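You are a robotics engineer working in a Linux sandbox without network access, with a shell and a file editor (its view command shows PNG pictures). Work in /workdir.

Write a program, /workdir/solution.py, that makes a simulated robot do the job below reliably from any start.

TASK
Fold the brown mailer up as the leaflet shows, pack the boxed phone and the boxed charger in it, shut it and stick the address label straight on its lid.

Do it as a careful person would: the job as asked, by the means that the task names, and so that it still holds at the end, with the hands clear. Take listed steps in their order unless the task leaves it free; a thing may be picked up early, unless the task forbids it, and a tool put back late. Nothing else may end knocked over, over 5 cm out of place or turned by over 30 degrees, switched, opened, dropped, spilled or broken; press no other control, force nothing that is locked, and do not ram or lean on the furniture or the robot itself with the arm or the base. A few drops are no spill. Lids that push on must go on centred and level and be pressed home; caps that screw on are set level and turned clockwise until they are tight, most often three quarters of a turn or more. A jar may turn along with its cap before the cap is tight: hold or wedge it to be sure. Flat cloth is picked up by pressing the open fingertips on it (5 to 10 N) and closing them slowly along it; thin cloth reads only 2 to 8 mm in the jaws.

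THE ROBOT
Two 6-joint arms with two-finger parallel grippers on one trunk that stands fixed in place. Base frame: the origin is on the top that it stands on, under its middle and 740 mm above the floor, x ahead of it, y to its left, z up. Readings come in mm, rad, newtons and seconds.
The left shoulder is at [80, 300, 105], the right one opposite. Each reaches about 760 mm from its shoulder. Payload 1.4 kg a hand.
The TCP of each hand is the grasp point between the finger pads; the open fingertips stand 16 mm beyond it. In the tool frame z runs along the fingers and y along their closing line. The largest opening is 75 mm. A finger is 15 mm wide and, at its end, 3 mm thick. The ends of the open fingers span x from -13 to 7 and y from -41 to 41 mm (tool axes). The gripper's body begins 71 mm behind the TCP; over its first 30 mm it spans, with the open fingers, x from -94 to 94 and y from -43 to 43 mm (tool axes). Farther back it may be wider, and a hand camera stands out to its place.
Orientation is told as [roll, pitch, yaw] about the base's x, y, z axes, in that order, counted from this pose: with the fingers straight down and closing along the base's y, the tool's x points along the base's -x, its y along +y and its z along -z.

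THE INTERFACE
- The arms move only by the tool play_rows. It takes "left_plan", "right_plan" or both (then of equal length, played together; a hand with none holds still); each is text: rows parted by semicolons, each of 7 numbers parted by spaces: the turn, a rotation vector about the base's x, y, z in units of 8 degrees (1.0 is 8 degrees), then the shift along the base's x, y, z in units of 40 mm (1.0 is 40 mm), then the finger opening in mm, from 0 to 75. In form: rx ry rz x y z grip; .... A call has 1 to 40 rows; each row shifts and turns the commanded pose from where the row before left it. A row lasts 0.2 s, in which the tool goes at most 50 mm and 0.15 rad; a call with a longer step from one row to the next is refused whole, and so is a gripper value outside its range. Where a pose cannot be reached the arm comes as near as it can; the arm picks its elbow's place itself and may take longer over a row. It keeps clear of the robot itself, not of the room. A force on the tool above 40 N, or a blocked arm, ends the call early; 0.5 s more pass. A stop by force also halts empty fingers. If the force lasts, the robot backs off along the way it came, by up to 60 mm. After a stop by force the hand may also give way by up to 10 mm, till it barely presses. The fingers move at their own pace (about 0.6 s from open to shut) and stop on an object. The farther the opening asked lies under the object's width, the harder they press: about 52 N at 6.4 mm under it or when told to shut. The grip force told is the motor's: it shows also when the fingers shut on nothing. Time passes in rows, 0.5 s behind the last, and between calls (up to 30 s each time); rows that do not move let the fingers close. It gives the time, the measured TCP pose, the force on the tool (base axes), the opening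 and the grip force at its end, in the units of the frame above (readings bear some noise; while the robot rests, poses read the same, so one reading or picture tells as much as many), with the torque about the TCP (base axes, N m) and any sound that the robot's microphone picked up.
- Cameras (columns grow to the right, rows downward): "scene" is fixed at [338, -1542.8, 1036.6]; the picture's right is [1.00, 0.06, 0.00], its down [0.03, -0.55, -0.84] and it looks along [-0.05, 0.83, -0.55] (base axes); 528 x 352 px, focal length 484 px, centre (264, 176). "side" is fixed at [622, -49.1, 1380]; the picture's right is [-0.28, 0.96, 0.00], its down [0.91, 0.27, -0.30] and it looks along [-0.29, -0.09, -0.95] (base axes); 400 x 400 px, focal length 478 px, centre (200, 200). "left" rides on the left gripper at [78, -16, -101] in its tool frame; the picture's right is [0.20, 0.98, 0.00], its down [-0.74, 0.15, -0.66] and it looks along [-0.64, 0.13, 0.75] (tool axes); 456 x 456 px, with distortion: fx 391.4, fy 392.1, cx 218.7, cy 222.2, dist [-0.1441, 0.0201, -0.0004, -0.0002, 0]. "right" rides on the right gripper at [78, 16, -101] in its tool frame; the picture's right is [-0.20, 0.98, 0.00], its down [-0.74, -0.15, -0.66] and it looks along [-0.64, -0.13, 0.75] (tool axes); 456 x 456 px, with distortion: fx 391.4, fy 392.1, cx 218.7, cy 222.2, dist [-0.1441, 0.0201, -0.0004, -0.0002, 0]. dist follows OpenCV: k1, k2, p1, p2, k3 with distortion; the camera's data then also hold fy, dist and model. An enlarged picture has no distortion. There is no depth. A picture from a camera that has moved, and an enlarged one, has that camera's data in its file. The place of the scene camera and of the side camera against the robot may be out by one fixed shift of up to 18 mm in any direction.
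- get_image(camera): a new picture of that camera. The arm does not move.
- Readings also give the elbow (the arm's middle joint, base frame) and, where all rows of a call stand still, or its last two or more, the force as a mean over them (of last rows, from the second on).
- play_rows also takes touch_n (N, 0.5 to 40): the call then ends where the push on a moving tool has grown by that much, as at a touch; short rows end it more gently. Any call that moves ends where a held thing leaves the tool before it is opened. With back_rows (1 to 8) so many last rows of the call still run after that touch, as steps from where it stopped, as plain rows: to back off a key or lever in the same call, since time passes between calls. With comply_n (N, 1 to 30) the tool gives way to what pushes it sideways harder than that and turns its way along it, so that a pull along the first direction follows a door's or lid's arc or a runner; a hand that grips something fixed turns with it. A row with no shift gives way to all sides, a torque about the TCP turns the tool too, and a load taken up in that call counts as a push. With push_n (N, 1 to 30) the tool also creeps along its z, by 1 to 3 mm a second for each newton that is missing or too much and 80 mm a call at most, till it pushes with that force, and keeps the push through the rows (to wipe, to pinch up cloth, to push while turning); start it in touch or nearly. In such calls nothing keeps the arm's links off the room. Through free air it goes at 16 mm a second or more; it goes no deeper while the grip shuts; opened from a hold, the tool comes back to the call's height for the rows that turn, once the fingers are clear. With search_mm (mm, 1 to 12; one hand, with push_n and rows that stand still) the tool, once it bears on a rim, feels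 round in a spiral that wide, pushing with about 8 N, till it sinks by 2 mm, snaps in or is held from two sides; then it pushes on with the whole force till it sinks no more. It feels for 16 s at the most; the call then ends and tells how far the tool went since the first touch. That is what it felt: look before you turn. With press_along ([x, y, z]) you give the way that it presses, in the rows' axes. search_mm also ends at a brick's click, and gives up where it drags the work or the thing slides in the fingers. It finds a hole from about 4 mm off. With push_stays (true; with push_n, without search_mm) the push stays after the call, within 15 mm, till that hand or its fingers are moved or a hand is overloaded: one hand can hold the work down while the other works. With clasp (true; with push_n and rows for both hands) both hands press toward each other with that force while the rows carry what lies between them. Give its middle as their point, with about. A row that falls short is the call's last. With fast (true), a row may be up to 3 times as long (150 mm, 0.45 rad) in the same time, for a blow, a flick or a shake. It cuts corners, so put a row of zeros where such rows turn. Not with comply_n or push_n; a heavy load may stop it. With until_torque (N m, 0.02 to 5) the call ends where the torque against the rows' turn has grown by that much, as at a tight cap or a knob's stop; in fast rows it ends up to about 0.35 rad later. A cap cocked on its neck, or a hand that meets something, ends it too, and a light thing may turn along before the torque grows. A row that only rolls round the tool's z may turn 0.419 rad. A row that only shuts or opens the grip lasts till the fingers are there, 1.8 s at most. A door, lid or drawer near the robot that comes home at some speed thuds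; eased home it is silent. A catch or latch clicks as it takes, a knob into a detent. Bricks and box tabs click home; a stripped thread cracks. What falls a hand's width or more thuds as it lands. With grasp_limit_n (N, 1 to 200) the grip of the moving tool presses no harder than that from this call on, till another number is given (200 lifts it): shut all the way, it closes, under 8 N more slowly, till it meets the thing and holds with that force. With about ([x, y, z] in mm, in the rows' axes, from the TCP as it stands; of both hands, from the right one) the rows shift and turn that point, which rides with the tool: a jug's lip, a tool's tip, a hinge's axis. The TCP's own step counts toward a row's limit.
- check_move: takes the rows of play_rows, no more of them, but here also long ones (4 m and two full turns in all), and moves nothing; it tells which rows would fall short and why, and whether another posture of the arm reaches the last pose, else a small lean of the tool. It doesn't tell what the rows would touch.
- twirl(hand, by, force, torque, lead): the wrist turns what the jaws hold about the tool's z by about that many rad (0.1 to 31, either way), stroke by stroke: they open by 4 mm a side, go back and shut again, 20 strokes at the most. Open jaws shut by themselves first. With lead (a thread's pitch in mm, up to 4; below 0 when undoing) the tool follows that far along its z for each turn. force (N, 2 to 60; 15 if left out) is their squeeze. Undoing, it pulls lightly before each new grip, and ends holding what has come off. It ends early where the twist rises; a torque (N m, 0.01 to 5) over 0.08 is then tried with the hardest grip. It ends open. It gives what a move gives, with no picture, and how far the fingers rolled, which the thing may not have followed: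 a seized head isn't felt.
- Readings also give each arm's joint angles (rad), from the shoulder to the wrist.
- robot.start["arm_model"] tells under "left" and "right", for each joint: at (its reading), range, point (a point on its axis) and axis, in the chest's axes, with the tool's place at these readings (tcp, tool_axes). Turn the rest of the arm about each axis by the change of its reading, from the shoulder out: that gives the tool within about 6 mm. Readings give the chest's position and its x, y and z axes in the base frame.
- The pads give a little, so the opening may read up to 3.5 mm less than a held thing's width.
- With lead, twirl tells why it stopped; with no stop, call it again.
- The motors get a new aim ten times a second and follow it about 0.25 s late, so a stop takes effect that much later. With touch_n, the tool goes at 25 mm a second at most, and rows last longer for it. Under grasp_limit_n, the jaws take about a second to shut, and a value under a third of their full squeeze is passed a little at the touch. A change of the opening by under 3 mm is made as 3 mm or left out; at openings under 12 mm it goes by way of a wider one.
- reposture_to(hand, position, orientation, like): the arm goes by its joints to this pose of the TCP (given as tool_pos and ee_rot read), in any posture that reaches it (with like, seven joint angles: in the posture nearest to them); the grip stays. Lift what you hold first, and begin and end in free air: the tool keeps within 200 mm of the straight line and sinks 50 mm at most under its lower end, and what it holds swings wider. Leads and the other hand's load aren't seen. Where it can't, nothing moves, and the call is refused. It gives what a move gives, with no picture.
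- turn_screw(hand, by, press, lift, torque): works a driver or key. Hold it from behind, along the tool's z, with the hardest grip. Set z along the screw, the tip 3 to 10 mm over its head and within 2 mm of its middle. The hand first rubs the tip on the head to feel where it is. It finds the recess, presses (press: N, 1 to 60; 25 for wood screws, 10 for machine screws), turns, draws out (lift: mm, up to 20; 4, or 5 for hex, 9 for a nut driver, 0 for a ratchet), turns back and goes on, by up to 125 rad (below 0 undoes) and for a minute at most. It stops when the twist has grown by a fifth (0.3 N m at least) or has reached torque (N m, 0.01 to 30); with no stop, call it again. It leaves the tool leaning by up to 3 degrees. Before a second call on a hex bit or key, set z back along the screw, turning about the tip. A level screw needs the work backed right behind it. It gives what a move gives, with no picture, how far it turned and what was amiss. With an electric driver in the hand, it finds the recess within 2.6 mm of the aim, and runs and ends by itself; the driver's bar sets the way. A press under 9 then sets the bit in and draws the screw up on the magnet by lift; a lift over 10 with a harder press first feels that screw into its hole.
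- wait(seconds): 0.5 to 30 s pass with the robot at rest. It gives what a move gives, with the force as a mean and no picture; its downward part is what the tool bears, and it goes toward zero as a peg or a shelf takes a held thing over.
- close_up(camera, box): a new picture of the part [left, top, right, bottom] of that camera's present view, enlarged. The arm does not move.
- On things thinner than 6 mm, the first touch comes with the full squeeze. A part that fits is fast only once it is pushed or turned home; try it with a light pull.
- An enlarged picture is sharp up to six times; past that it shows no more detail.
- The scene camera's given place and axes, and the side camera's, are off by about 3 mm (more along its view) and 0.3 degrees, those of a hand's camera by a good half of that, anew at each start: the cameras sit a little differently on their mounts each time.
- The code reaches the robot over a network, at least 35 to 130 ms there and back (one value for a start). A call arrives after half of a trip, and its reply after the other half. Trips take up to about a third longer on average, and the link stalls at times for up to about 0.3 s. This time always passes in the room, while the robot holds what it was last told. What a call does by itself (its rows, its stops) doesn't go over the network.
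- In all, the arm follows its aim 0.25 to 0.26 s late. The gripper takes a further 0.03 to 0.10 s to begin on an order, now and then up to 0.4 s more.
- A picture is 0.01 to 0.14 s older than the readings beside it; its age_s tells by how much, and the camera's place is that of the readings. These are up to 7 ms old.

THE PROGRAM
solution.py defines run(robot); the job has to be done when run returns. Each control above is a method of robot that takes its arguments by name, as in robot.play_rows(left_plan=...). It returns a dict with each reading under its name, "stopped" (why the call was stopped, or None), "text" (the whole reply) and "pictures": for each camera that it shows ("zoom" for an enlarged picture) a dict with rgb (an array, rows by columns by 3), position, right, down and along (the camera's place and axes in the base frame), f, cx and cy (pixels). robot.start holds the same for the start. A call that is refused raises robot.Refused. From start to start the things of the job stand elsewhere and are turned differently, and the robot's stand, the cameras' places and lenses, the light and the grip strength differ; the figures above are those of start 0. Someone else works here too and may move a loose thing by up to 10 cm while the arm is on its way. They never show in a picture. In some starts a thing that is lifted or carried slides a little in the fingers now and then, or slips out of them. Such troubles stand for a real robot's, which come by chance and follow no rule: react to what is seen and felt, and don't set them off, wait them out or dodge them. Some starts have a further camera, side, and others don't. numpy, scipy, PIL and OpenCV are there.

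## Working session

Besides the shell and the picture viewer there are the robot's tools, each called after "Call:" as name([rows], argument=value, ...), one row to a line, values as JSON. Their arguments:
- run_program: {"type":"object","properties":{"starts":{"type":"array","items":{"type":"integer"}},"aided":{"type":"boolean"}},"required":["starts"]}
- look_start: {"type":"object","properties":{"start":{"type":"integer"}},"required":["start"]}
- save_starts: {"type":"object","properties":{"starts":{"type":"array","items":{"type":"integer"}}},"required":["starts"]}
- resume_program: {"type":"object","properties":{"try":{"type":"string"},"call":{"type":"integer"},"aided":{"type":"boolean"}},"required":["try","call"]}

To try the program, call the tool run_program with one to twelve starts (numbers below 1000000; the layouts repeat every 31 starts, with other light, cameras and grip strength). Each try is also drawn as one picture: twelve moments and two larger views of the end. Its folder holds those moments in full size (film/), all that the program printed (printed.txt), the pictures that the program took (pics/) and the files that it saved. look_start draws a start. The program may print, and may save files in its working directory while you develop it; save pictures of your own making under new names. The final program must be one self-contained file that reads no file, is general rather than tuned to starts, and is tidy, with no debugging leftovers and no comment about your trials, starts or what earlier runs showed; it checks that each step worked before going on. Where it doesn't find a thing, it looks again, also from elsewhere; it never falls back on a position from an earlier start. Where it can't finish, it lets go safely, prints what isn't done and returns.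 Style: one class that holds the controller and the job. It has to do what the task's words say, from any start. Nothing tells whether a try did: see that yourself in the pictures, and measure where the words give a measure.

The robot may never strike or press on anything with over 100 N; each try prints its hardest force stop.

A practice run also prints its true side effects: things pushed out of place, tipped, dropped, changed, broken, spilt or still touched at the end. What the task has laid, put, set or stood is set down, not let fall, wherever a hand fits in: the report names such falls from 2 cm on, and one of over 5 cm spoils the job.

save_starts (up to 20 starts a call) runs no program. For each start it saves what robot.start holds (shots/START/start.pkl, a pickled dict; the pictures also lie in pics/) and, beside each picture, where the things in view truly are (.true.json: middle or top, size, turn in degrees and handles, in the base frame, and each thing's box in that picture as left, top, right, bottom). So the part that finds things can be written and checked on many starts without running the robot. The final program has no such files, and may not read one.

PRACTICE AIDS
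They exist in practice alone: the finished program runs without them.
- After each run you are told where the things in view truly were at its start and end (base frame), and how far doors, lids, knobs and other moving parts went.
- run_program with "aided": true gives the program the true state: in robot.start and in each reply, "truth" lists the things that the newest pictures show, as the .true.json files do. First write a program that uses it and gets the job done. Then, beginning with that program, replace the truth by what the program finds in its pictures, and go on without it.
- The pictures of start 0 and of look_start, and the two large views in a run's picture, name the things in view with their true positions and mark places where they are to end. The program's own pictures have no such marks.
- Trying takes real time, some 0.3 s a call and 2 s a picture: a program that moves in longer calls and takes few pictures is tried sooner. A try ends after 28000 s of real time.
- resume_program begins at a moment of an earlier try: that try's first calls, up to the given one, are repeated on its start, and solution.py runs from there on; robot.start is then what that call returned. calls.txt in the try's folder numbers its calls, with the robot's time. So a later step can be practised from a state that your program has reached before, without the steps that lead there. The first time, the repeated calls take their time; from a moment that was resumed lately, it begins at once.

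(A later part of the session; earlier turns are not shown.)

Call:
run_program(starts=[1,2,3,28], aided=true)

```text
start 1: the program ran to its end; ended at 339 s after 143 calls; force stops 0; side effects: none; picture: runs/066_start1/film.png
truly, at the start (base frame, mm): brown mailer middle [293.0, -226.0, 2.0], turned 91.0 degrees; boxed phone middle [299.0, -630.0, 9.0], turned 112.0 degrees; brown mailer inside top [289.0, -226.0, 3.0], turned 91.0 degrees; boxed charger middle [157.0, -593.0, 10.0], turned 177.0 degrees; address label middle [287.0, 117.0, 75.0], turned 102.0 degrees; brown mailer left front ear middle [392.0, -358.0, 2.0], turned to -0.0 degrees (shut 90.0, open 0.0); brown mailer front wall middle [390.0, -224.0, 2.0], turned to 0.0 degrees (shut 90.0, open 0.0); brown mailer left outer wall middle [296.0, -366.0, 2.0], turned to -0.0 degrees (shut 90.0, open 0.0); brown mailer left wall top middle [297.0, -401.0, 2.0], turned to 0.0 degrees (shut 90.0, open 0.0); brown mailer left inner wall middle [297.0, -435.0, 2.0], turned to 0.0 degrees (shut 90.0, open 0.0); brown mailer right front ear middle [386.0, -89.0, 2.0], turned to 0.0 degrees (shut 90.0, open 0.0); brown mailer left back ear middle [199.0, -363.0, 2.0], turned to 0.0 degrees (shut 90.0, open 0.0); brown mailer back wall middle [194.0, -228.0, 2.0], turned to 0.0 degrees (shut 90.0, open 0.0); label feeder middle [250.0, 109.0, 38.0], turned 102.0 degrees; brown mailer right outer wall middle [289.0, -86.0, 2.0], turned to 0.0 degrees (shut 90.0, open 0.0); brown mailer right wall top middle [288.0, -51.0, 2.0], turned to 0.0 degrees (shut 90.0, open 0.0)
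truly, at the end (base frame, mm): brown mailer middle [336.0, -328.0, 2.0], turned -7.0 degrees; boxed phone middle [299.0, -630.0, 9.0], turned 112.0 degrees; brown mailer inside top [337.0, -324.0, 3.0], turned -7.0 degrees; boxed charger middle [157.0, -593.0, 10.0], turned 177.0 degrees; address label middle [287.0, 117.0, 75.0], turned 102.0 degrees; brown mailer left front ear middle [193.0, -392.0, 28.0], turned to 0.1 degrees (shut 90.0, open 0.0); brown mailer front wall middle [326.0, -409.0, 29.0], turned to 60.3 degrees (shut 90.0, open 0.0); brown mailer left outer wall middle [197.0, -311.0, 2.0], turned to 0.0 degrees (shut 90.0, open 0.0); brown mailer left wall top middle [163.0, -307.0, 2.0], turned to 0.0 degrees (shut 90.0, open 0.0); brown mailer left inner wall middle [129.0, -303.0, 2.0], turned to -0.0 degrees (shut 90.0, open 0.0); brown mailer left back ear middle [213.0, -219.0, 16.0], turned to 0.2 degrees (shut 90.0, open 0.0); brown mailer back wall middle [347.0, -234.0, 16.0], turned to 27.7 degrees (shut 90.0, open 0.0); brown mailer left lid wing middle [232.0, -187.0, 97.0], turned to 0.3 degrees (shut 90.0, open 0.0); brown mailer lid middle [351.0, -202.0, 96.0], turned to 58.3 degrees (shut 90.0, open 0.0); brown mailer right front ear middle [460.0, -424.0, 28.0], turned to 0.0 degrees (shut 90.0, open 0.0); brown mailer tuck flap middle [352.0, -195.0, 188.0], turned to -0.1 degrees (shut 90.0, open 0.0)
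truly, parts that move: brown mailer left front ear turns from 90 (shut) to 0 (open) degrees: -0 at the start, -0 to 0.1 on the way, 0.1 at the end; brown mailer front wall turns from 90 (shut) to 0 (open) degrees: 0 at the start, 0 to 114.4 on the way, 60.3 at the end; brown mailer left outer wall turns from 90 (shut) to 0 (open) degrees: -0 at the start, -0 to 0.4 on the way, 0 at the end; brown mailer left wall top turns from 90 (shut) to 0 (open) degrees: 0 at the start, 0 to 0.5 on the way, 0 at the end; brown mailer left inner wall turns from 90 (shut) to 0 (open) degrees: 0 at the start, 0 to 0 on the way, -0 at the end; brown mailer right front ear turns from 90 (shut) to 0 (open) degrees: 0 at the start, 0 to 0 on the way, 0 at the end; brown mailer left back ear turns from 90 (shut) to 0 (open) degrees: 0 at the start, 0 to 0.3 on the way, 0.2 at the end; brown mailer back wall turns from 90 (shut) to 0 (open) degrees: 0 at the start, -0.3 to 57.3 on the way, 27.7 at the end

start 2: the program ran to its end; ended at 761 s after 424 calls; force stops 0; side effects: none; picture: runs/066_start2/film.png
truly, at the start (base frame, mm): brown mailer middle [251.0, -228.0, 2.0], turned 119.0 degrees; boxed phone middle [312.0, -614.0, 9.0], turned -166.0 degrees; brown mailer inside top [247.0, -230.0, 3.0], turned 119.0 degrees; boxed charger middle [173.0, -538.0, 10.0], turned 15.0 degrees; address label middle [240.0, 167.0, 75.0], turned 74.0 degrees; brown mailer left front ear middle [401.0, -298.0, 2.0], turned to -0.0 degrees (shut 90.0, open 0.0); brown mailer left outer wall middle [319.0, -350.0, 2.0], turned to 0.0 degrees (shut 90.0, open 0.0); brown mailer left wall top middle [336.0, -380.0, 2.0], turned to 0.0 degrees (shut 90.0, open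 0.0); brown mailer left inner wall middle [353.0, -410.0, 2.0], turned to 0.0 degrees (shut 90.0, open 0.0); brown mailer front wall middle [336.0, -180.0, 2.0], turned to 0.0 degrees (shut 90.0, open 0.0); brown mailer left back ear middle [232.0, -393.0, 2.0], turned to 0.0 degrees (shut 90.0, open 0.0); label feeder middle [204.0, 177.0, 38.0], turned 74.0 degrees; brown mailer back wall middle [165.0, -276.0, 2.0], turned to -0.0 degrees (shut 90.0, open 0.0); brown mailer right front ear middle [269.0, -63.0, 2.0], turned to -0.0 degrees (shut 90.0, open 0.0); brown mailer right outer wall middle [182.0, -105.0, 2.0], turned to 0.0 degrees (shut 90.0, open 0.0); brown mailer left lid wing middle [138.0, -429.0, 2.0], turned to 0.0 degrees (shut 90.0, open 0.0)
truly, at the end (base frame, mm): brown mailer middle [326.0, -215.0, 2.0], turned -115.0 degrees; boxed phone middle [312.0, -614.0, 9.0], turned -166.0 degrees; brown mailer inside top [329.0, -216.0, 3.0], turned -115.0 degrees; boxed charger middle [173.0, -538.0, 10.0], turned 15.0 degrees; address label middle [240.0, 167.0, 75.0], turned 74.0 degrees; brown mailer right lid wing middle [384.0, -374.0, 113.0], turned to 0.0 degrees (shut 90.0, open 0.0); brown mailer tuck flap middle [490.0, -291.0, 181.0], turned to -0.4 degrees (shut 90.0, open 0.0); brown mailer lid middle [433.0, -264.0, 112.0], turned to -34.7 degrees (shut 90.0, open 0.0); brown mailer right back ear middle [353.0, -369.0, 29.0], turned to -39.1 degrees (shut 90.0, open 0.0); label feeder middle [204.0, 177.0, 38.0], turned 74.0 degrees; brown mailer right wall top middle [253.0, -374.0, 2.0], turned to -0.1 degrees (shut 90.0, open 0.0); brown mailer right outer wall middle [267.0, -342.0, 2.0], turned to 0.4 degrees (shut 90.0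, open 0.0); brown mailer right inner wall middle [238.0, -405.0, 2.0], turned to -0.0 degrees (shut 90.0, open 0.0); brown mailer back wall middle [390.0, -244.0, 33.0], turned to 82.4 degrees (shut 90.0, open 0.0); brown mailer right front ear middle [191.0, -293.0, 29.0], turned to -42.2 degrees (shut 90.0, open 0.0); brown mailer left lid wing middle [485.0, -156.0, 113.0], turned to -1.0 degrees (shut 90.0, open 0.0)
truly, parts that move: brown mailer left front ear turns from 90 (shut) to 0 (open) degrees: -0 at the start, -74.9 to 155.4 on the way, 89.6 at the end; brown mailer left outer wall turns from 90 (shut) to 0 (open) degrees: 0 at the start, 0 to 91.2 on the way, 51.7 at the end; brown mailer left wall top turns from 90 (shut) to 0 (open) degrees: 0 at the start, -0.1 to 74.9 on the way, 40.4 at the end; brown mailer left inner wall turns from 90 (shut) to 0 (open) degrees: 0 at the start, 0 to 120.5 on the way, 72.2 at the end; brown mailer front wall turns from 90 (shut) to 0 (open) degrees: 0 at the start, 0 to 160.3 on the way, 83.6 at the end; brown mailer left back ear turns from 90 (shut) to 0 (open) degrees: 0 at the start, -68.7 to 145.5 on the way, 86.5 at the end; brown mailer back wall turns from 90 (shut) to 0 (open) degrees: -0 at the start, -0 to 159.1 on the way, 82.4 at the end; brown mailer right front ear turns from 90 (shut) to 0 (open) degrees: -0 at the start, -74.9 to -0 on the way, -42.2 at the end

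start 3: the program ran to its end; ended at 892 s after 468 calls; force stops 1, the hardest at 44 N; side effects: none; picture: runs/066_start3/film.png
truly, at the start (base frame, mm): brown mailer middle [270.0, -182.0, 2.0], turned 117.0 degrees; boxed phone middle [313.0, -671.0, 9.0], turned 99.0 degrees; brown mailer inside top [266.0, -184.0, 3.0], turned 117.0 degrees; boxed charger middle [131.0, -635.0, 10.0], turned -149.0 degrees; address label middle [192.0, 113.0, 75.0], turned 70.0 degrees; brown mailer left front ear middle [417.0, -258.0, 2.0], turned to -0.0 degrees (shut 90.0, open 0.0); brown mailer left wall top middle [349.0, -338.0, 2.0], turned to 0.0 degrees (shut 90.0, open 0.0); brown mailer left outer wall middle [333.0, -307.0, 2.0], turned to 0.0 degrees (shut 90.0, open 0.0); brown mailer left inner wall middle [365.0, -369.0, 2.0], turned to 0.0 degrees (shut 90.0, open 0.0); brown mailer left back ear middle [245.0, -346.0, 2.0], turned to 0.0 degrees (shut 90.0, open 0.0); brown mailer front wall middle [357.0, -138.0, 2.0], turned to 0.0 degrees (shut 90.0, open 0.0); brown mailer back wall middle [182.0, -226.0, 2.0], turned to -0.0 degrees (shut 90.0, open 0.0); brown mailer left lid wing middle [150.0, -378.0, 2.0], turned to 0.0 degrees (shut 90.0, open 0.0); label feeder middle [156.0, 126.0, 38.0], turned 70.0 degrees; brown mailer right front ear middle [295.0, -18.0, 2.0], turned to -0.0 degrees (shut 90.0, open 0.0); brown mailer lid middle [97.0, -270.0, 2.0], turned to 0.0 degrees (shut 90.0, open 0.0)
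truly, at the end (base frame, mm): brown mailer middle [328.0, 188.0, 2.0], turned -55.0 degrees; boxed phone middle [313.0, -671.0, 9.0], turned 99.0 degrees; brown mailer inside top [331.0, 190.0, 3.0], turned -55.0 degrees; boxed charger middle [131.0, -635.0, 10.0], turned -149.0 degrees; address label middle [192.0, 113.0, 75.0], turned 70.0 degrees; brown mailer tuck flap middle [471.0, 289.0, 186.0], turned to -0.8 degrees (shut 90.0, open 0.0); brown mailer left lid wing middle [355.0, 355.0, 116.0], turned to 0.0 degrees (shut 90.0, open 0.0); brown mailer lid middle [424.0, 255.0, 114.0], turned to -29.5 degrees (shut 90.0, open 0.0); brown mailer left back ear middle [317.0, 343.0, 30.0], turned to -19.3 degrees (shut 90.0, open 0.0); brown mailer right lid wing middle [494.0, 157.0, 116.0], turned to 0.7 degrees (shut 90.0, open 0.0); brown mailer back wall middle [386.0, 229.0, 33.0], turned to 80.6 degrees (shut 90.0, open 0.0); brown mailer left outer wall middle [247.0, 302.0, 2.0], turned to 0.7 degrees (shut 90.0, open 0.0); brown mailer left wall top middle [227.0, 330.0, 2.0], turned to -0.2 degrees (shut 90.0, open 0.0); brown mailer right inner wall middle [401.0, 84.0, 72.0], turned to 63.2 degrees (shut 90.0, open 0.0); brown mailer front wall middle [270.0, 147.0, 33.0], turned to 83.6 degrees (shut 90.0, open 0.0); brown mailer left inner wall middle [207.0, 359.0, 3.0], turned to -0.1 degrees (shut 90.0, open 0.0)
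truly, parts that move: brown mailer left front ear turns from 90 (shut) to 0 (open) degrees: -0 at the start, -68.8 to -0 on the way, -38.1 at the end; brown mailer left wall top turns from 90 (shut) to 0 (open) degrees: 0 at the start, -0.2 to 0 on the way, -0.2 at the end; brown mailer left outer wall turns from 90 (shut) to 0 (open) degrees: 0 at the start, 0 to 1.1 on the way, 0.7 at the end; brown mailer left inner wall turns from 90 (shut) to 0 (open) degrees: 0 at the start, -0.1 to 0 on the way, -0.1 at the end; brown mailer left back ear turns from 90 (shut) to 0 (open) degrees: 0 at the start, -44.8 to 0.1 on the way, -19.3 at the end; brown mailer front wall turns from 90 (shut) to 0 (open) degrees: 0 at the start, 0 to 158.2 on the way, 83.6 at the end; brown mailer back wall turns from 90 (shut) to 0 (open) degrees: -0 at the start, -0.1 to 151 on the way, 80.6 at the end; brown mailer left lid wing turns from 90 (shut) to 0 (open) degrees: 0 at the start, 0 to 0.1 on the way, 0 at the end

start 28: the program ran to its end; ended at 886 s after 388 calls; force stops 2, the hardest at 53 N; side effects: none; picture: runs/066_start28/film.png
truly, at the start (base frame, mm): brown mailer middle [249.0, -290.0, 2.0], turned 87.0 degrees; boxed phone middle [315.0, -657.0, 9.0], turned -119.0 degrees; brown mailer inside top [245.0, -290.0, 3.0], turned 87.0 degrees; boxed charger middle [142.0, -611.0, 10.0], turned -59.0 degrees; address label middle [332.0, 119.0, 75.0], turned 114.0 degrees; brown mailer front wall middle [346.0, -296.0, 2.0], turned to 0.0 degrees (shut 90.0, open 0.0); brown mailer right front ear middle [353.0, -161.0, 2.0], turned to -0.0 degrees (shut 90.0, open 0.0); brown mailer left front ear middle [337.0, -431.0, 2.0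], turned to -0.0 degrees (shut 90.0, open 0.0); brown mailer right outer wall middle [257.0, -151.0, 2.0], turned to 0.0 degrees (shut 90.0, open 0.0); label feeder middle [297.0, 103.0, 38.0], turned 114.0 degrees; brown mailer left outer wall middle [241.0, -430.0, 2.0], turned to 0.0 degrees (shut 90.0, open 0.0); brown mailer right wall top middle [259.0, -116.0, 2.0], turned to 0.0 degrees (shut 90.0, open 0.0); brown mailer left wall top middle [239.0, -465.0, 2.0], turned to 0.0 degrees (shut 90.0, open 0.0); brown mailer back wall middle [151.0, -285.0, 2.0], turned to -0.0 degrees (shut 90.0, open 0.0); brown mailer right inner wall middle [261.0, -81.0, 2.0], turned to 0.0 degrees (shut 90.0, open 0.0); brown mailer left inner wall middle [237.0, -499.0, 2.0], turned to 0.0 degrees (shut 90.0, open 0.0)
truly, at the end (base frame, mm): brown mailer middle [240.0, -71.0, 2.0], turned -37.0 degrees; boxed phone middle [315.0, -657.0, 9.0], turned -119.0 degrees; brown mailer inside top [243.0, -68.0, 3.0], turned -37.0 degrees; boxed charger middle [142.0, -611.0, 10.0], turned -59.0 degrees; address label middle [332.0, 119.0, 75.0], turned 114.0 degrees; brown mailer tuck flap middle [355.0, 80.0, 170.0], turned to -0.9 degrees (shut 90.0, open 0.0); label feeder middle [297.0, 103.0, 38.0], turned 114.0 degrees; brown mailer left lid wing middle [218.0, 99.0, 109.0], turned to 0.1 degrees (shut 90.0, open 0.0); brown mailer lid middle [313.0, 25.0, 108.0], turned to -42.6 degrees (shut 90.0, open 0.0); brown mailer left back ear middle [189.0, 76.0, 30.0], turned to -34.5 degrees (shut 90.0, open 0.0); brown mailer right lid wing middle [410.0, -48.0, 109.0], turned to 0.0 degrees (shut 90.0, open 0.0); brown mailer back wall middle [282.0, -16.0, 33.0], turned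 to 84.8 degrees (shut 90.0, open 0.0); orange t-shirt middle [-121.0, -644.0, 53.0], its own corners (two of the hem, then the upper outer ends) [[-213.0, -616.0, 2.0], [-167.0, -633.0, 1.0], [-211.0, -707.0, 15.0], [-199.0, -689.0, 5.0]], the middle of its top edge [-99.0, -644.0, 94.0], 11% lying open; brown mailer left outer wall middle [129.0, 14.0, 2.0], turned to 0.1 degrees (shut 90.0, open 0.0); brown mailer right back ear middle [347.0, -103.0, 34.0], turned to 91.6 degrees (shut 90.0, open 0.0); brown mailer left wall top middle [101.0, 35.0, 2.0], turned to -0.1 degrees (shut 90.0, open 0.0)
truly, parts that move: brown mailer front wall turns from 90 (shut) to 0 (open) degrees: 0 at the start, 0 to 159 on the way, 81.4 at the end; brown mailer right front ear turns from 90 (shut) to 0 (open) degrees: -0 at the start, -71.4 to 152.1 on the way, 78.4 at the end; brown mailer left front ear turns from 90 (shut) to 0 (open) degrees: -0 at the start, -71.4 to 0.1 on the way, -33 at the end; brown mailer right outer wall turns from 90 (shut) to 0 (open) degrees: 0 at the start, -0.7 to 94.2 on the way, 41.6 at the end; brown mailer left outer wall turns from 90 (shut) to 0 (open) degrees: 0 at the start, -0.1 to 0.4 on the way, 0.1 at the end; brown mailer right wall top turns from 90 (shut) to 0 (open) degrees: 0 at the start, 0 to 110.2 on the way, 62.7 at the end; brown mailer left wall top turns from 90 (shut) to 0 (open) degrees: 0 at the start, -0.1 to 0 on the way, -0.1 at the end; brown mailer back wall turns from 90 (shut) to 0 (open) degrees: -0 at the start, -0 to 160.4 on the way, 84.8 at the end
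```

```bash
cd /workdir && for k in 1 2; do echo "--- $k"; cut -c1-170 runs/066_start$k/log.txt | sed 's/\. / /g; s/\.\]/]/g; s/  */ /g' | head -112; done
```

```text
--- 1
 T#48 85s survey [ 293 -226 1] 
 edge 418 wall 436 phone [0.3 1.5 0 ] charger [3.1 1.2 1.7] label [0.4 1.8 1.4]
== 1 raise the front wall #49 99s
#49 99s carry l[-40 125 8] r[ -40 -125 8] to [ 353 -196 21]
 T#65 135s [ 354 -203 12] err [-2 10 10] 
#65 135s do l cost 2.1/1.3 hold [-20 40 7] z [ 0.3 -0 -1 ]
 #74 159s s9 l[55 76 41] lag[-16 4 1] F[ 7 -3 1] w0 front=114
 T#80 172s [ 353 -203 12] front=63(+5)
== 2 raise the back wall #81 173s
#81 173s carry r[ 83 -55 36] to [ 353 -293 -98]
 T#92 199s [ 348 -296 -97] err [1 5 0] 
#92 199s do l cost 1.6/0.0 hold [ 28 -17 7] z [-0.2 0.6 -0.8]
 #102 227s s8 l[-73 57 101] lag[3 0 1] F[-2 0 1] w0 box[-3 27 -0] back=12 lid=111
 >> #106 242s left hand out of reach: row 1 (row 1: the arm is stretched; short by 5.0 mm and 0.0 rad)
 #108 252s s19 l[-21 38 25] lag[-1 -0 -0] F[-2 3 -2] w0 box[68 3 3] back=53 lid=60
 T#115 264s [ 324 -365 -94] err [24 69 -3] back=25(+65) lid=60(-82) be+=0(-38) be-=0(-38)
#115 264s carry r[40 0 8] to [ 354 -245 -94]
 T#124 290s [ 351 -256 -95] err [-4 12 2] 
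#124 290s do l cost 0.7/0.0 hold [ 28 -18 7] z [-0.2 0.6 -0.8]
 >> #132 312s left hand out of reach: row 5 (row 5: the arm is stretched; short by 4.0 mm and 0.0 rad)
 #134 323s s9 l[-20 37 28] lag[-1 0 -0] F[-5 0 -1] w0 box[68 9 -2] back=57 lid=54
 T#142 336s [ 336 -328 -97] err [15 72 2] back=28(+62) lid=58(-80) be+=0(-38) be-=0(-38)
#142 336s do l cost 5.4/0.8 hold [ 28 -25 7] z [-0.2 0.6 -0.8]
 >> #143 339s right hand out of reach: row 12 (row 12: the arm would meet the robot's body; short by 19.0 mm and 0.052 rad)
EXC RuntimeError('the right arm was stopped on its way') exp:1647>work:1540>carry_out:1645>carry_out:1533>follow:1640>follow:1160>set_hold:1151>travel:641>require:300
end #143 339s real 347 cpu 24
--- 2
 T#46 80s survey [ 251 -228 29] 
 edge 414 wall 436 phone [-1.4 1.9 0.1] charger [2.7 0.9 2.8] label [ 0.4 1.4 -0.8]
== 1 raise the front wall #47 94s
#47 94s carry r[40 0 8] to [ 311 -228 29]
 T#57 120s [ 298 -232 27] err [11 1 1] 
#57 120s do l cost 7.5/1.3 hold [-20 -40 7] z [ 0.5 0.3 -0.8]
 #65 145s s9 l[ 60 -79 36] lag[-21 -1 5] F[ 5 4 -1] w0 front=112
 T#72 159s [ 298 -231 27] front=61(+7)
== 2 raise the back wall #73 160s
#73 160s carry r[ 83 -55 36] to [ 343 -171 -103]
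 T#83 185s [ 339 -177 -103] err [-4 3 1] 
#83 185s do l cost 0.7/0.0 hold [ 28 -25 7] z [-0.2 0.6 -0.8]
 #91 212s s8 l[-73 55 104] lag[ 3 2 -2] F[-3 -4 0] w0 box[-6 24 -1] back=10 lid=113
 #98 238s s19 l[-15 35 17] lag[ 9 -0 2] F[-6 1 2] w0 box[ 68 -13 -4] front=58 back=53 lid=48
 T#103 247s [ 309 -244 -108] err [30 67 5] front=58 back=25(+65) lid=58(-80) be+=0(-38) be-=0(-38)
#103 247s carry r[40 0 8] to [ 324 -124 -108]
 T#114 271s [ 320 -143 -108] err [-5 17 2] back=22
#114 271s do l cost 0.6/0.0 hold [ 28 -25 7] z [-0.2 0.6 -0.8]
 #127 308s s9 l[-16 79 19] lag[ 31 -44 24] F[-11 10 0] w0 box[ 36 29 -22] back=75 lid=40 TILT
 T#135 321s [ 334 -166 -128] err [-14 23 20] back=39(+51) lid=58(-80) be+=0(-38) be-=0(-38)
#135 321s do l cost 2.1/1.5 hold [ 28 -25 7] z [-0.2 0.6 -0.8]
 #150 361s s9 l[-14 57 15] lag[-16 -22 -47] F[-3 -2 19] w0 box[ 7 11 -6] be-=-69 back=159 lid=-77 be+=-72
 >> #151 365s the right forearm leant on something, up to 4 N
 T#156 373s [ 338 -176 -134] err [-4 10 6] back=89 lid=-31(+9) be+=-40 be-=-39
== 3 crease the front wall #157 374s
#157 374s carry r[ 85 -55 36] to [ 338 -116 -114]
 T#166 392s [ 336 -126 -116] err [ 2 12 1] front=61 back=84(+5)
#166 392s do r cost 0.1/0.0 hold [-22 25 7] z [ 0.1 0.2 -1 ]
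 #178 423s s5 r[15 25 19] lag[ 2 0 -10] F[10 1 11] w0 box[-5 1 -0] fe-=-75 front=160 fe+=-75
 T#184 435s [ 339 -122 -116] err [-3 -4 0] front=96 fe+=-42(+8) fe-=-42(+8)
== 4 fold an ear in #185 439s
#185 439s carry l[ 63 -55 36] to [ 324 -212 154]
 T#196 466s [ 327 -218 155] err [-1 4 -0] front=90(+6)
#196 466s do l cost 0.2/0.0 hold [10 40 7] z [ 0 0 -1]
 #204 495s s9 l[ 36 -63 27] lag[ 1 0 -1] F[-3 0 1] w0 fe-=155 front=83
 T#210 505s [ 326 -218 155] front=83(+7) fe-=93
== 5 fold an ear in #211 506s
#211 506s do l cost 0.3/0.0 hold [10 40 7] z [ 0 0 -1]
 #221 539s s9 l[-36 -62 25] lag[-1 0 3] F[ 5 -3 -0] w0 be-=146
 T#228 552s [ 326 -218 155] be-=86
== 6 roll a side wall in #229 553s
#229 553s do l cost 0.0/0.0 hold [10 40 7] z [ 0 0 -1]
 #238 575s s8 l[ 14 -104 73] lag[ 6 -4 -9] F[-4 -0 4] w57 fe-=97 o-=91 r-=33 i-=12 be-=96 lid=-30
 #240 577s s9 l[ 14 -95 60] lag[ 5 -2 -6] F[-2 -1 4] w54 r-=63
 #242 578s s10 l[ 14 -90 53] lag[ 4 -2 -6] F[ 4 -3 3] w49 r-=75 i-=22
 #246 581s s11 l[ 13 -90 38] lag[ 9 -5 -5] F[-4 2 2] w42 fe-=94 i-=57 be-=94
 #249 583s s12 l[ 16 -95 23] lag[ 7 -5 -7] F[-1 -1 4] w34 fe-=89 o-=88 r-=72 i-=79 be-=89
 #251 584s s13 l[ 16 -98 14] lag[ 5 -4 -5] F[ 5 -4 1] w26 i-=92
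 #254 587s s14 l[ 16 -102 19] lag[-1 -1 2] F[ 5 -2 -4] w17 r-=69 i-=103
 #258 590s s15 l[ 17 -106 23] lag[-2 0 7] F[-1 0 -6] w8 o-=90 i-=112
 #263 595s mv l[ 15 -106 34] lag[-0 1 1] F[-0 0 0] w10 r-=64 i-=114
 #265 598s mv l[ 15 -107 27] lag[ 0 1 -11] F[ 0 1 17] w8 i-=116
 #267 598s mv l[ 15 -104 19] lag[ 1 -2 -2] F[ 2 -1 5] w20 r-=62 i-=108
 #269 600s mv l[ 15 -103 32] lag[ 0 -3 3] F[-0 1 -3] w20 r-=59 i-=106
 #271 602s mv l[ 16 -104 33] lag[-1 -1 1] F[-3 2 0] w14 r-=61 i-=111
 #273 606s mv l[ 14 -106 18] lag[ 1 1 -2] F[-4 2 5] w10 i-=118
 #275 607s mv l[ 14 -104 18] lag[ 1 -2 -1] F[ 2 -1 1] w20 r-=59 i-=112
 #277 608s mv l[ 15 -103 33] lag[ 0 -3 2] F[ 7 -4 -3] w20 r-=57 i-=107
 #279 611s mv l[ 16 -106 33] lag[-1 -0 2] F[ 1 -1 0] w9 r-=61 i-=119
 #281 614s mv l[ 15 -107 29] lag[ 0 1 -13] F[ 7 -3 15] w9 
 #283 615s mv l[ 14 -104 19] lag[ 1 -2 -3] F[ 2 -1 5] w20 i-=110
 #285 616s mv l[ 15 -103 32] lag[ 0 -3 3] F[ 2 -0 -2] w20 r-=57 i-=107
 #287 618s mv l[ 14 -102 34] lag[ 1 -3 1] F[ 2 -1 -2] w30 i-=100
 #288 618s s16 l[ 14 -102 34] lag[ 1 -3 1] F[ 2 -1 -2] w30 
 T#295 628s [ 326 -217 155] lid=-35(+6) fe-=89 o-=52(+38) r-=40(+41) i-=71(+28)
#295 628s do l cost 0.0/0.0 hold [10 40 7] z [ 0 0 -1]
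 #305 644s s2 l[ 16 -106 69] lag[-2 -1 5] F[ 2 -1 -2] w56 o-=72 i-=59
 #308 646s s3 l[ 14 -94 61] lag[0 0 1] F[-3 -1 2] w56 o-=82 be-=88
 #310 648s s4 l[ 14 -90 51] lag[ 2 -0 0] F[ 4 -3 0] w49 o-=88 i-=68
 #312 650s s5 l[ 14 -90 40] lag[ 2 -1 -1] F[-1 -1 2] w42 r-=48 i-=83
 #314 651s s6 l[ 14 -94 24] lag[ 2 -2 -1] F[ 4 -4 2] w32 r-=55 i-=97
 #316 652s s7 l[ 15 -96 16] lag[ 2 -3 -2] F[ 3 -3 0] w26 r-=59 i-=104
 #319 654s s8 l[ 16 -101 20] lag[-0 -3 2] F[ 4 -4 -3] w16 o-=90 i-=112
 #323 657s s9 l[ 17 -105 24] lag[-2 -1 6] F[ 1 -2 -9] w9 r-=61 i-=118 be-=90
 #328 662s mv l[ 16 -105 32] lag[-1 -0 2] F[ 1 -1 -0] w9 
 #330 665s mv l[ 17 -106 28] lag[ -2 0 -12] F[ 4 -1 19] w9 
 #332 666s mv l[ 15 -102 19] lag[-0 -4 -2] F[ 1 -0 5] w20 i-=107
 #334 668s mv l[ 16 -101 31] lag[-2 -4 4] F[ 1 -0 -2] w20 r-=58
 #336 670s mv l[ 17 -104 32] lag[-2 -1 3] F[ 0 -0 0] w11 r-=62 i-=114
 #338 673s mv l[ 15 -105 18] lag[ 0 -1 -1] F[ 2 -1 2] w11 
 #340 674s mv l[ 14 -102 17] lag[ 1 -4 -1] F[-1 1 2] w21 i-=108
 #342 675s mv l[ 15 -102 30] lag[-0 -4 5] F[-1 -0 0] w21 r-=58
 #344 678s mv l[ 17 -105 31] lag[-2 -1 4] F[-3 2 -0] w9 r-=62 i-=117
 #346 680s mv l[ 16 -106 26] lag[-1 0 -9] F[ 2 -1 16] w9 
 #348 681s mv l[ 15 -102 18] lag[ 0 -4 -1] F[ 2 -1 6] w20 i-=108
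 #350 683s mv l[ 16 -102 30] lag[-1 -4 5] F[-2 1 -3] w20 r-=58
 #352 684s mv l[ 16 -101 30] lag[-1 -4 4] F[-0 1 -2] w30 i-=101
 #353 684s s10 l[ 16 -101 30] lag[-1 -4 4] F[-0 1 -2] w30 
 T#361 695s [ 326 -216 155] o-=52(+38) r-=40(+41) i-=71(+28)
#361 695s do l cost 0.0/0.0 hold [10 40 7] z [ 0 0 -1]
 #370 710s s2 l[ 13 -104 73] lag[ 1 -0 1] F[-2 -2 1] w56 o-=75
 #372 712s s3 l[ 15 -96 61] lag[1 2 1] F[ 4 -2 0] w56 o-=80
 #374 713s s4 l[ 14 -91 51] lag[2 2 0] F[ 5 -4 -0] w48 o-=86 be-=89
 #376 715s s5 l[ 15 -90 39] lag[ 2 0 -1] F[ 3 -3 2] w41 o-=88 r-=49 i-=83
 #378 716s s6 l[ 14 -94 25] lag[ 2 -1 -1] F[ 3 -3 0] w34 r-=54 i-=96
 #380 718s s7 l[ 15 -96 15] lag[ 2 -3 -1] F[ 5 -3 -0] w28 r-=58 i-=103
 #383 720s s8 l[ 15 -102 19] lag[ 0 -2 3] F[ 5 -2 -2] w16 i-=113
 #387 722s s9 l[ 15 -106 23] lag[-1 0 7] F[ 4 -2 -10] w8 o-=90 i-=120
 #392 728s mv l[ 14 -106 32] lag[1 0 2] F[-2 1 1] w8 
 #394 731s mv l[ 14 -107 29] lag[ 1 1 -12] F[ 3 -1 20] w9 r-=60
 #396 732s mv l[ 14 -104 17] lag[ 1 -2 -1] F[1 0 6] w20 i-=111
 #398 734s mv l[ 15 -103 31] lag[ 0 -3 4] F[ 2 1 -2] w20 r-=56 i-=109
 #400 736s mv l[ 15 -104 31] lag[-0 -2 3] F[-1 1 0] w15 i-=114
 #402 739s mv l[ 14 -107 19] lag[ 1 1 -3] F[-3 1 7] w9 r-=60 i-=120
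 #404 740s mv l[ 14 -104 15] lag[ 1 -2 1] F[1 0 1] w20 r-=58 i-=113
 #406 741s mv l[ 15 -103 30] lag[ 1 -3 4] F[-0 1 -3] w20 r-=55 i-=110
 #408 744s mv l[ 16 -106 31] lag[-0 -0 3] F[ 2 -1 -3] w8 r-=59 i-=120
 #410 747s mv l[ 16 -106 27] lag[ -1 1 -11] F[ 3 -1 18] w8 
 #412 748s mv l[ 15 -104 19] lag[ 0 -2 -2] F[ 1 -0 6] w20 i-=111
 #414 750s mv l[ 15 -102 31] lag[-0 -4 4] F[-3 2 0] w21 r-=56 i-=108
 #416 751s mv l[ 15 -102 31] lag[ 0 -3 4] F[-4 3 1] w30 i-=103
 #417 751s s10 l[ 15 -102 31] lag[ 0 -3 4] F[-4 3 1] w30 
```

```bash
cd /workdir && for d in 036 037 038; do for f in runs/${d}*/log.txt; do echo "-- $f"; grep "T#" $f | tail -13 | cut -c1-130 | sed 's/\[[^]]*\]//; s/flap=[-0-9?]*//'; done; done | tail -32; for k in 3 28; do echo "--- $k"; cut -c1-170 runs/066_start$k/log.txt | sed 's/\. / /g; s/\.\]/]/g; s/  */ /g' | grep -v " mv " | awk '/roll a side/{c=1} c{n++} n<14' | grep -v "^ #.*s9.*fe\|^ #.*s9.*be.=1"| cut -c1-130; done
```

```text
-- runs/036_start13/log.txt
  T#117 ear  153 0 back=86 front=84 be-=-38 fe-=152 lid=-17? be+=-39 fe+=-32 
  T#120 ear off  153 0 back=86 front=82 be-=-38 fe-=91 lid=-17? be+=-39? fe+=-32 
  T#126 ear  153 0 back=82 front=82 be-=148 fe-=91 lid=-18 be+=-39? fe+=-32 
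  T#129 ear off  153 0 back=82 front=82 be-=87 fe-=91 lid=-18? be+=-39? fe+=-32 
  T#134 raised  152 0 back=82 front=83 be-=89 fe-=91 i-=5 o-=86 r-=6 lid=-18? be+=-39? fe+=-32 
  T#138 roll94  152 0 back=82 front=82 be-=96 fe-=96 i-=12 o-=91 r-=32 lid=-18? be+=-39 fe+=-32 
  T#140 roll78  152 0 back=82 front=82 be-=96 fe-=96 i-=12 o-=91 r-=63 lid=-18? be+=-39 fe+=-32 
  T#142 roll62  152 0 back=83 front=83 be-=95 fe-=95 i-=19 o-=91 r-=78 lid=-18? be+=-39 fe+=-32 
  T#146 roll48  152 0 back=85 front=85 be-=92 fe-=92 i-=36 o-=90 r-=89 lid=-18? be+=-39 fe+=-32 
  T#149 roll37  152 0 back=86 front=86 be-=90 fe-=90 i-=46 o-=89 r-=98 lid=-18? be+=-39 fe+=-32 
  T#153 roll31  152 0 back=86 front=86 be-=90 fe-=90 i-=64 o-=89 r-=98 lid=-18? be+=-39 fe+=-32 
  T#156 squeeze  152 0 back=86 front=86 be-=90 fe-=90 i-=74 o-=89 r-=90 lid=-18? be+=-39 fe+=-32 
  T#159 off  152 0 back=86 front=86 be-=87 fe-=89 i-=40 o-=52 r-=57 lid=-18? be+=-39? fe+=-32 
-- runs/037_start13/log.txt
  T#156 z24  152 0 back=86 front=86 be-=90 fe-=90 i-=60 o-=89 r-=98 lid=-18? be+=-39 fe+=-32 
  T#158 z12  152 0 back=86 front=86 be-=90 fe-=90 i-=63 o-=89 r-=98 lid=-18? be+=-39 fe+=-32 
  T#161 z20  152 0 back=86 front=86 be-=90 fe-=90 i-=97 o-=89 r-=74 lid=-18? be+=-39 fe+=-32 
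  T#164 z28  153 1 back=86 front=86 be-=90 fe-=90 i-=109 o-=90 r-=71 lid=-18? be+=-39 fe+=-32 o+=1 
  T#166 z30  153 1 back=86 front=86 be-=90 fe-=90 i-=110 o-=90 r-=70 lid=-18? be+=-39 fe+=-32 o+=1 
  T#168 z22  153 0 back=86 front=86 be-=90 fe-=90 i-=109 o-=90 r-=71 lid=-18? be+=-39 fe+=-32 
  T#170 z22  153 0 back=86 front=86 be-=90 fe-=90 i-=109 o-=90 r-=70 lid=-18? be+=-39 fe+=-32 
  T#173 off  153 0 back=86 front=86 be-=90 fe-=90 i-=109 o-=90 r-=69 lid=-18? be+=-39? fe+=-32 
-- runs/038_start13/log.txt
  T#177 press  153 0 back=86 front=86 be-=90 fe-=90 i-=109 o-=90 r-=70 lid=-18? be+=-39 fe+=-32 
  T#179 press  153 0 back=86 front=86 be-=90 fe-=90 i-=109 o-=90 r-=70 lid=-18? be+=-39? fe+=-32 
  T#181 press  153 0 back=86 front=86 be-=90 fe-=90 i-=109 o-=90 r-=70 lid=-18? be+=-39? fe+=-32 
  T#183 press  153 0 back=86 front=86 be-=90 fe-=90 i-=109 o-=90 r-=70 lid=-18? be+=-39? fe+=-32 
  T#185 off  153 0 back=86 front=86 be-=90 fe-=90 i-=109 o-=90 r-=70 lid=-18? be+=-39? fe+=-32 
--- 3
 T#52 80s survey [ 270 -182 27] 
 edge 414 wall 435 phone [-1.9 1 0.7] charger [ 0.9 -0.3 1.1] label [-0.4 1.1 -0.9]
== 1 raise the front wall #53 94s
#53 94s carry r[40 0 8] to [ 315 -212 27]
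 T#64 121s [ 301 -206 25] err [ 6 -11 1] 
#64 121s do l cost 7.9/0.8 hold [-20 -23 7] z [ 0.2 0.3 -0.9]
 #73 143s s9 l[ 55 -48 40] lag[-16 3 2] F[4 1 1] w0 front=113
 T#81 157s [ 301 -205 25] front=62(+6)
== 2 raise the back wall #82 158s
#82 158s carry r[ 83 -55 36] to [ 346 -205 -105]
 T#93 187s [ 342 -212 -105] err [ -9 -10 2] 
#93 187s do l cost 0.9/0.0 hold [ 28 -10 7] z [-0.2 0.6 -0.8]
 #103 216s s8 l[-73 56 100] lag[3 1 2] F[-3 -1 1] w0 box[ 5 27 -2] back=74 lid=20
 #110 242s s19 l[-16 35 16] lag[11 -0 8] F[-6 1 2] w0 box[54 23 -1] front=60 back=72 lid=9
 T#116 253s [ 348 -271 -106] err [-6 59 1] back=42(+48) lid=10(-32) be+=0(-38) be-=0(-38)
#116 253s do l cost 5.6/0.8 hold [ 28 -10 7] z [-0.2 0.6 -0.8]
 #126 281s s8 l[-72 55 102] lag[2 2 0] F[-4 -4 0] w0 box[-9 27 1] back=87 lid=14
 #140 315s s19 l[-13 44 18] lag[-33 -9 -66] F[-4 -4 21] w0 box[19 28 -4] be-=-24 back=145 lid=-50 be+=-24
 T#145 326s [ 367 -308 -110] err [-19 37 4] back=78(+12) lid=-26 be+=-11(-27) be-=-11(-27)
== 3 crease the back wall #146 327s
#146 327s do l cost 1.2/0.0 hold [ 28 -25 7] z [-0.2 0.6 -0.8]
 >> #153 342s the left forearm leant on something, up to 5 N
 #167 366s s5 l[-19 -27 14] lag[-26 2 -70] F[-1 -1 25] w0 box[ 2 29 4] be-=-35 back=149 lid=-49
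 T#174 380s [ 376 -321 -108] err [-9 13 -2] back=80(+12) be+=-11(-24) be-=-18(-17)
#174 380s do l cost 1.6/0.0 hold [ 28 -25 7] z [-0.2 0.6 -0.8]
 #194 420s s5 l[-20 -23 15] lag[-32 -2 -67] F[ 0 -2 20] w0 box[ 1 28 5] be-=-45 back=151 lid=-51
 T#200 434s [ 397 -341 -103] err [-21 20 -5] back=82(+10) be+=-24(-11) be-=-24(-11)
== 4 crease the front wall #201 435s
#201 435s carry r[ 85 -55 36] to [ 352 -161 -93]
 T#212 459s [ 353 -174 -93] err [-2 -0 2] front=62(-5) back=79
#212 459s carry r[ 83 -55 36] to [ 353 -144 -93]
 T#222 476s [ 354 -155 -94] err [-3 10 1] 
#222 476s do r cost 0.1/0.0 hold [-22 -25 7] z [ 0.1 0.2 -1 ]
 #233 507s s5 r[ 10 -24 18] lag[-2 -1 -2] F[9 1 8] w0 box[-15 2 0] fe-=-69 front=158 fe+=-69
 T#240 524s [ 356 -140 -94] err [ -2 -15 0] front=94 fe+=-39 fe-=-39
== 5 fold an ear in #241 527s
#241 527s carry r[64 25 36] to [ 311 -170 -174]
 T#251 550s [ 314 -171 -173] err [-3 1 -0] front=90
#251 550s carry r[64 55 36] to [ 326 190 -144]
 >> #258 570s right hand out of reach: row 4 (row 4: joint 4 at its end (1 is at the shoulder); short by 9.0 mm and 0.0 rad)
 T#265 584s [ 328 192 -144] err [-1 -3 -0] be+=-18(-5)
#265 584s do r cost 0.1/0.0 hold [ 10 -40 7] z [ 0 0 -1]
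 T#280 631s [ 328 191 -144] front=82(+6) fe+=92
== 6 fold an ear in #281 632s
#281 632s do r cost 1.0/0.0 hold [ 10 -40 7] z [ 0 0 -1]
 T#299 682s [ 328 191 -144] fe+=74(+18) be+=82(+8)
== 7 roll a side wall in #300 683s
#300 683s do r cost 0.0/0.0 hold [ 10 -40 7] z [ 0 0 -1]
 #310 708s s8 r[ 14 103 75] lag[ 3 3 -2] F[-4 1 2] w56 fe+=106 i+=13 r+=25 o+=92 be+=97
 #312 709s s9 r[15 93 63] lag[ 3 3 -4] F[5 1 2] w56 r+=51 be+=99
 #314 710s s10 r[15 90 53] lag[ 2 3 -5] F[5 2 4] w48 fe+=112 i+=36 r+=55 be+=101
 #318 715s s11 r[13 92 37] lag[11 5 -3] F[ 2 -0 0] w41 back=78 fe+=92 i+=92 r+=38 o+=88 be+=89
 #322 718s s12 r[11 94 26] lag[ 13 7 -11] F[ 1 2 11] w35 i+=106
 >> #323 721s stopped in row 3 (right hand): the held thing left the tool
 #328 725s s13 r[17 98 13] lag[11 6 -3] F[-6 -2 1] w28 back=82 fe+=90 i+=113 r+=47
 >> #329 727s stopped in row 4 (right hand): the held thing left the tool
 #333 730s s14 r[ 18 103 20] lag[-4 0 1] F[ 6 1 -4] w16 i+=121 r+=50 o+=90
 #337 733s s15 r[ 19 106 23] lag[-4 -0 7] F[-7 -3 -2] w9 r+=58
 #367 758s s16 r[ 14 102 37] lag[ 1 4 -3] F[ 5 0 -1] w30 
--- 28
 T#52 99s survey [ 249 -290 -3] 
 edge 415 wall 435 phone [1.1 0.3 0.4] charger [ 3.5 -1.7 0.7] label [-3.1 0.3 1.4]
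== 1 raise the front wall #53 113s
#53 113s carry l[ 40 125 8] r[ 40 -125 8] to [ 294 -230 27]
 T#69 148s [ 298 -255 14] err [-1 27 14] 
#69 148s carry r[40 0 8] to [ 343 -255 14]
 T#78 177s [ 328 -259 14] err [ 8 0 -1] 
#78 177s do l cost 1.7/0.8 hold [-20 22 7] z [ 0.2 0.3 -0.9]
 #86 200s s9 l[57 43 38] lag[-18 2 3] F[ 8 -4 1] w0 front=112
 T#94 213s [ 328 -257 14] front=61(+7)
== 2 raise the back wall #95 214s
#95 214s carry r[ 83 -55 36] to [ 343 -317 -106]
 T#105 239s [ 340 -319 -106] err [1 4 1] 
#105 239s do l cost 2.2/0.8 hold [ 28 -10 7] z [-0.2 0.6 -0.8]
 #115 267s s8 l[-71 58 99] lag[ 1 -1 3] F[-4 -2 1] w0 box[ 1 28 -0] back=77 lid=27
 #121 293s s19 l[-15 39 21] lag[12 -4 16] F[-4 1 1] w0 box[65 23 5] back=63 lid=16
 T#128 306s [ 340 -390 -101] err [ 0 71 -5] back=36(+54) lid=17(-39) be+=0(-38) be-=0(-38)
#128 306s do l cost 3.6/1.5 hold [ 28 -25 7] z [-0.2 0.6 -0.8]
 #138 334s s8 l[-73 59 102] lag[ 3 -2 0] F[-7 -5 0] w0 box[-3 19 0] back=82 lid=23
 #154 372s s19 l[-19 68 17] lag[-16 -33 -98] F[-6 3 18] w0 box[12 31 -7] back=140 be-=-6 lid=-36 be+=-11
 T#162 388s [ 350 -405 -110] err [-10 15 9] back=75(+15) lid=-16(-6) be+=-11(-27) be-=-1(-37)
== 3 crease the back wall #163 389s
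#163 389s carry r[ 84 -55 36] to [ 335 -165 -100]
 T#172 412s [ 335 -177 -102] err [-3 7 2] back=72
#172 412s do l cost 0.7/0.0 hold [ 28 -18 7] z [-0.2 0.6 -0.8]
 #187 447s s5 l[-12 22 15] lag[-19 3 -51] F[-2 0 20] w0 box[ 4 28 -4] back=160 be-=-76 lid=-76 be+=-76
 T#195 463s [ 340 -193 -107] err [-5 16 5] back=85(+7) lid=-42(+26) be+=-43(+8) be-=-43(+8)
== 4 crease the front wall #196 465s
#196 465s do r cost 0.5/0.0 hold [-30 25 7] z [ 0 0.5 -0.9]
 #209 500s s5 r[ 9 30 19] lag[-1 -5 -3] F[8 2 9] w0 box[-13 10 -0] front=159 fe+=-71 fe-=-71
 T#217 516s [ 349 -185 -107] err [-9 -8 0] front=95 fe+=-40(+5) fe-=-40(+5)
== 5 fold an ear in #218 519s
#218 519s carry r[64 25 36] to [ 379 -305 33]
 >> #223 535s the right upper arm leant on something, up to 6 N
 T#229 546s [ 379 -304 32] err [0 4 0] front=91 lid=-46
#229 546s do l cost 0.6/0.0 hold [-10 -40 7] z [ 0 0 -1]
 T#246 602s [ 379 -305 32] front=84(+7) fe+=91
== 6 fold an ear in #247 603s
#247 603s do l cost 4.3/0.0 hold [-10 -40 7] z [ 0 0 -1]
 T#263 664s [ 379 -305 32] be+=86
== 7 roll a side wall in #264 665s
#264 665s carry r[70 25 36] to [ 244 -65 -128]
 T#276 700s [ 244 -69 -128] err [1 4 1] front=90(-6) lid=-43 be-=-34(-8)
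#276 700s do r cost 1.0/0.0 hold [ 10 -40 7] z [ 0 0 -1]
 #286 730s s8 r[ 13 103 74] lag[ 7 -0 1] F[-3 2 3] w57 front=82 fe+=101 fe-=-37 o+=92 r+=31 i+=13 be+=103
 #289 733s s9 r[14 93 61] lag[ 7 -0 -1] F[-0 -0 2] w54 r+=63
 #291 735s s10 r[15 89 51] lag[ 5 1 -1] F[-1 2 4] w48 fe+=97 r+=73 i+=29 be+=96
 #293 737s s11 r[15 91 38] lag[ 3 1 -0] F[-2 2 3] w41 fe+=92 o+=89 r+=69 i+=63 be+=90
 #295 738s s12 r[15 94 24] lag[2 2 0] F[-2 0 2] w35 fe+=89 r+=67 i+=84
 #297 739s s13 r[14 97 13] lag[2 3 1] F[-1 0 2] w26 r+=65 i+=99
 #301 742s s14 r[ 16 103 17] lag[-1 1 5] F[-2 1 -4] w15 i+=109 TILT
 #305 746s s15 r[ 19 106 23] lag[-4 -0 7] F[ 1 -1 -10] w9 box[ 4 2 -1] r+=62 i+=118 TILT
 >> #319 761s stopped in row 4 (right hand): the held thing left the tool
```

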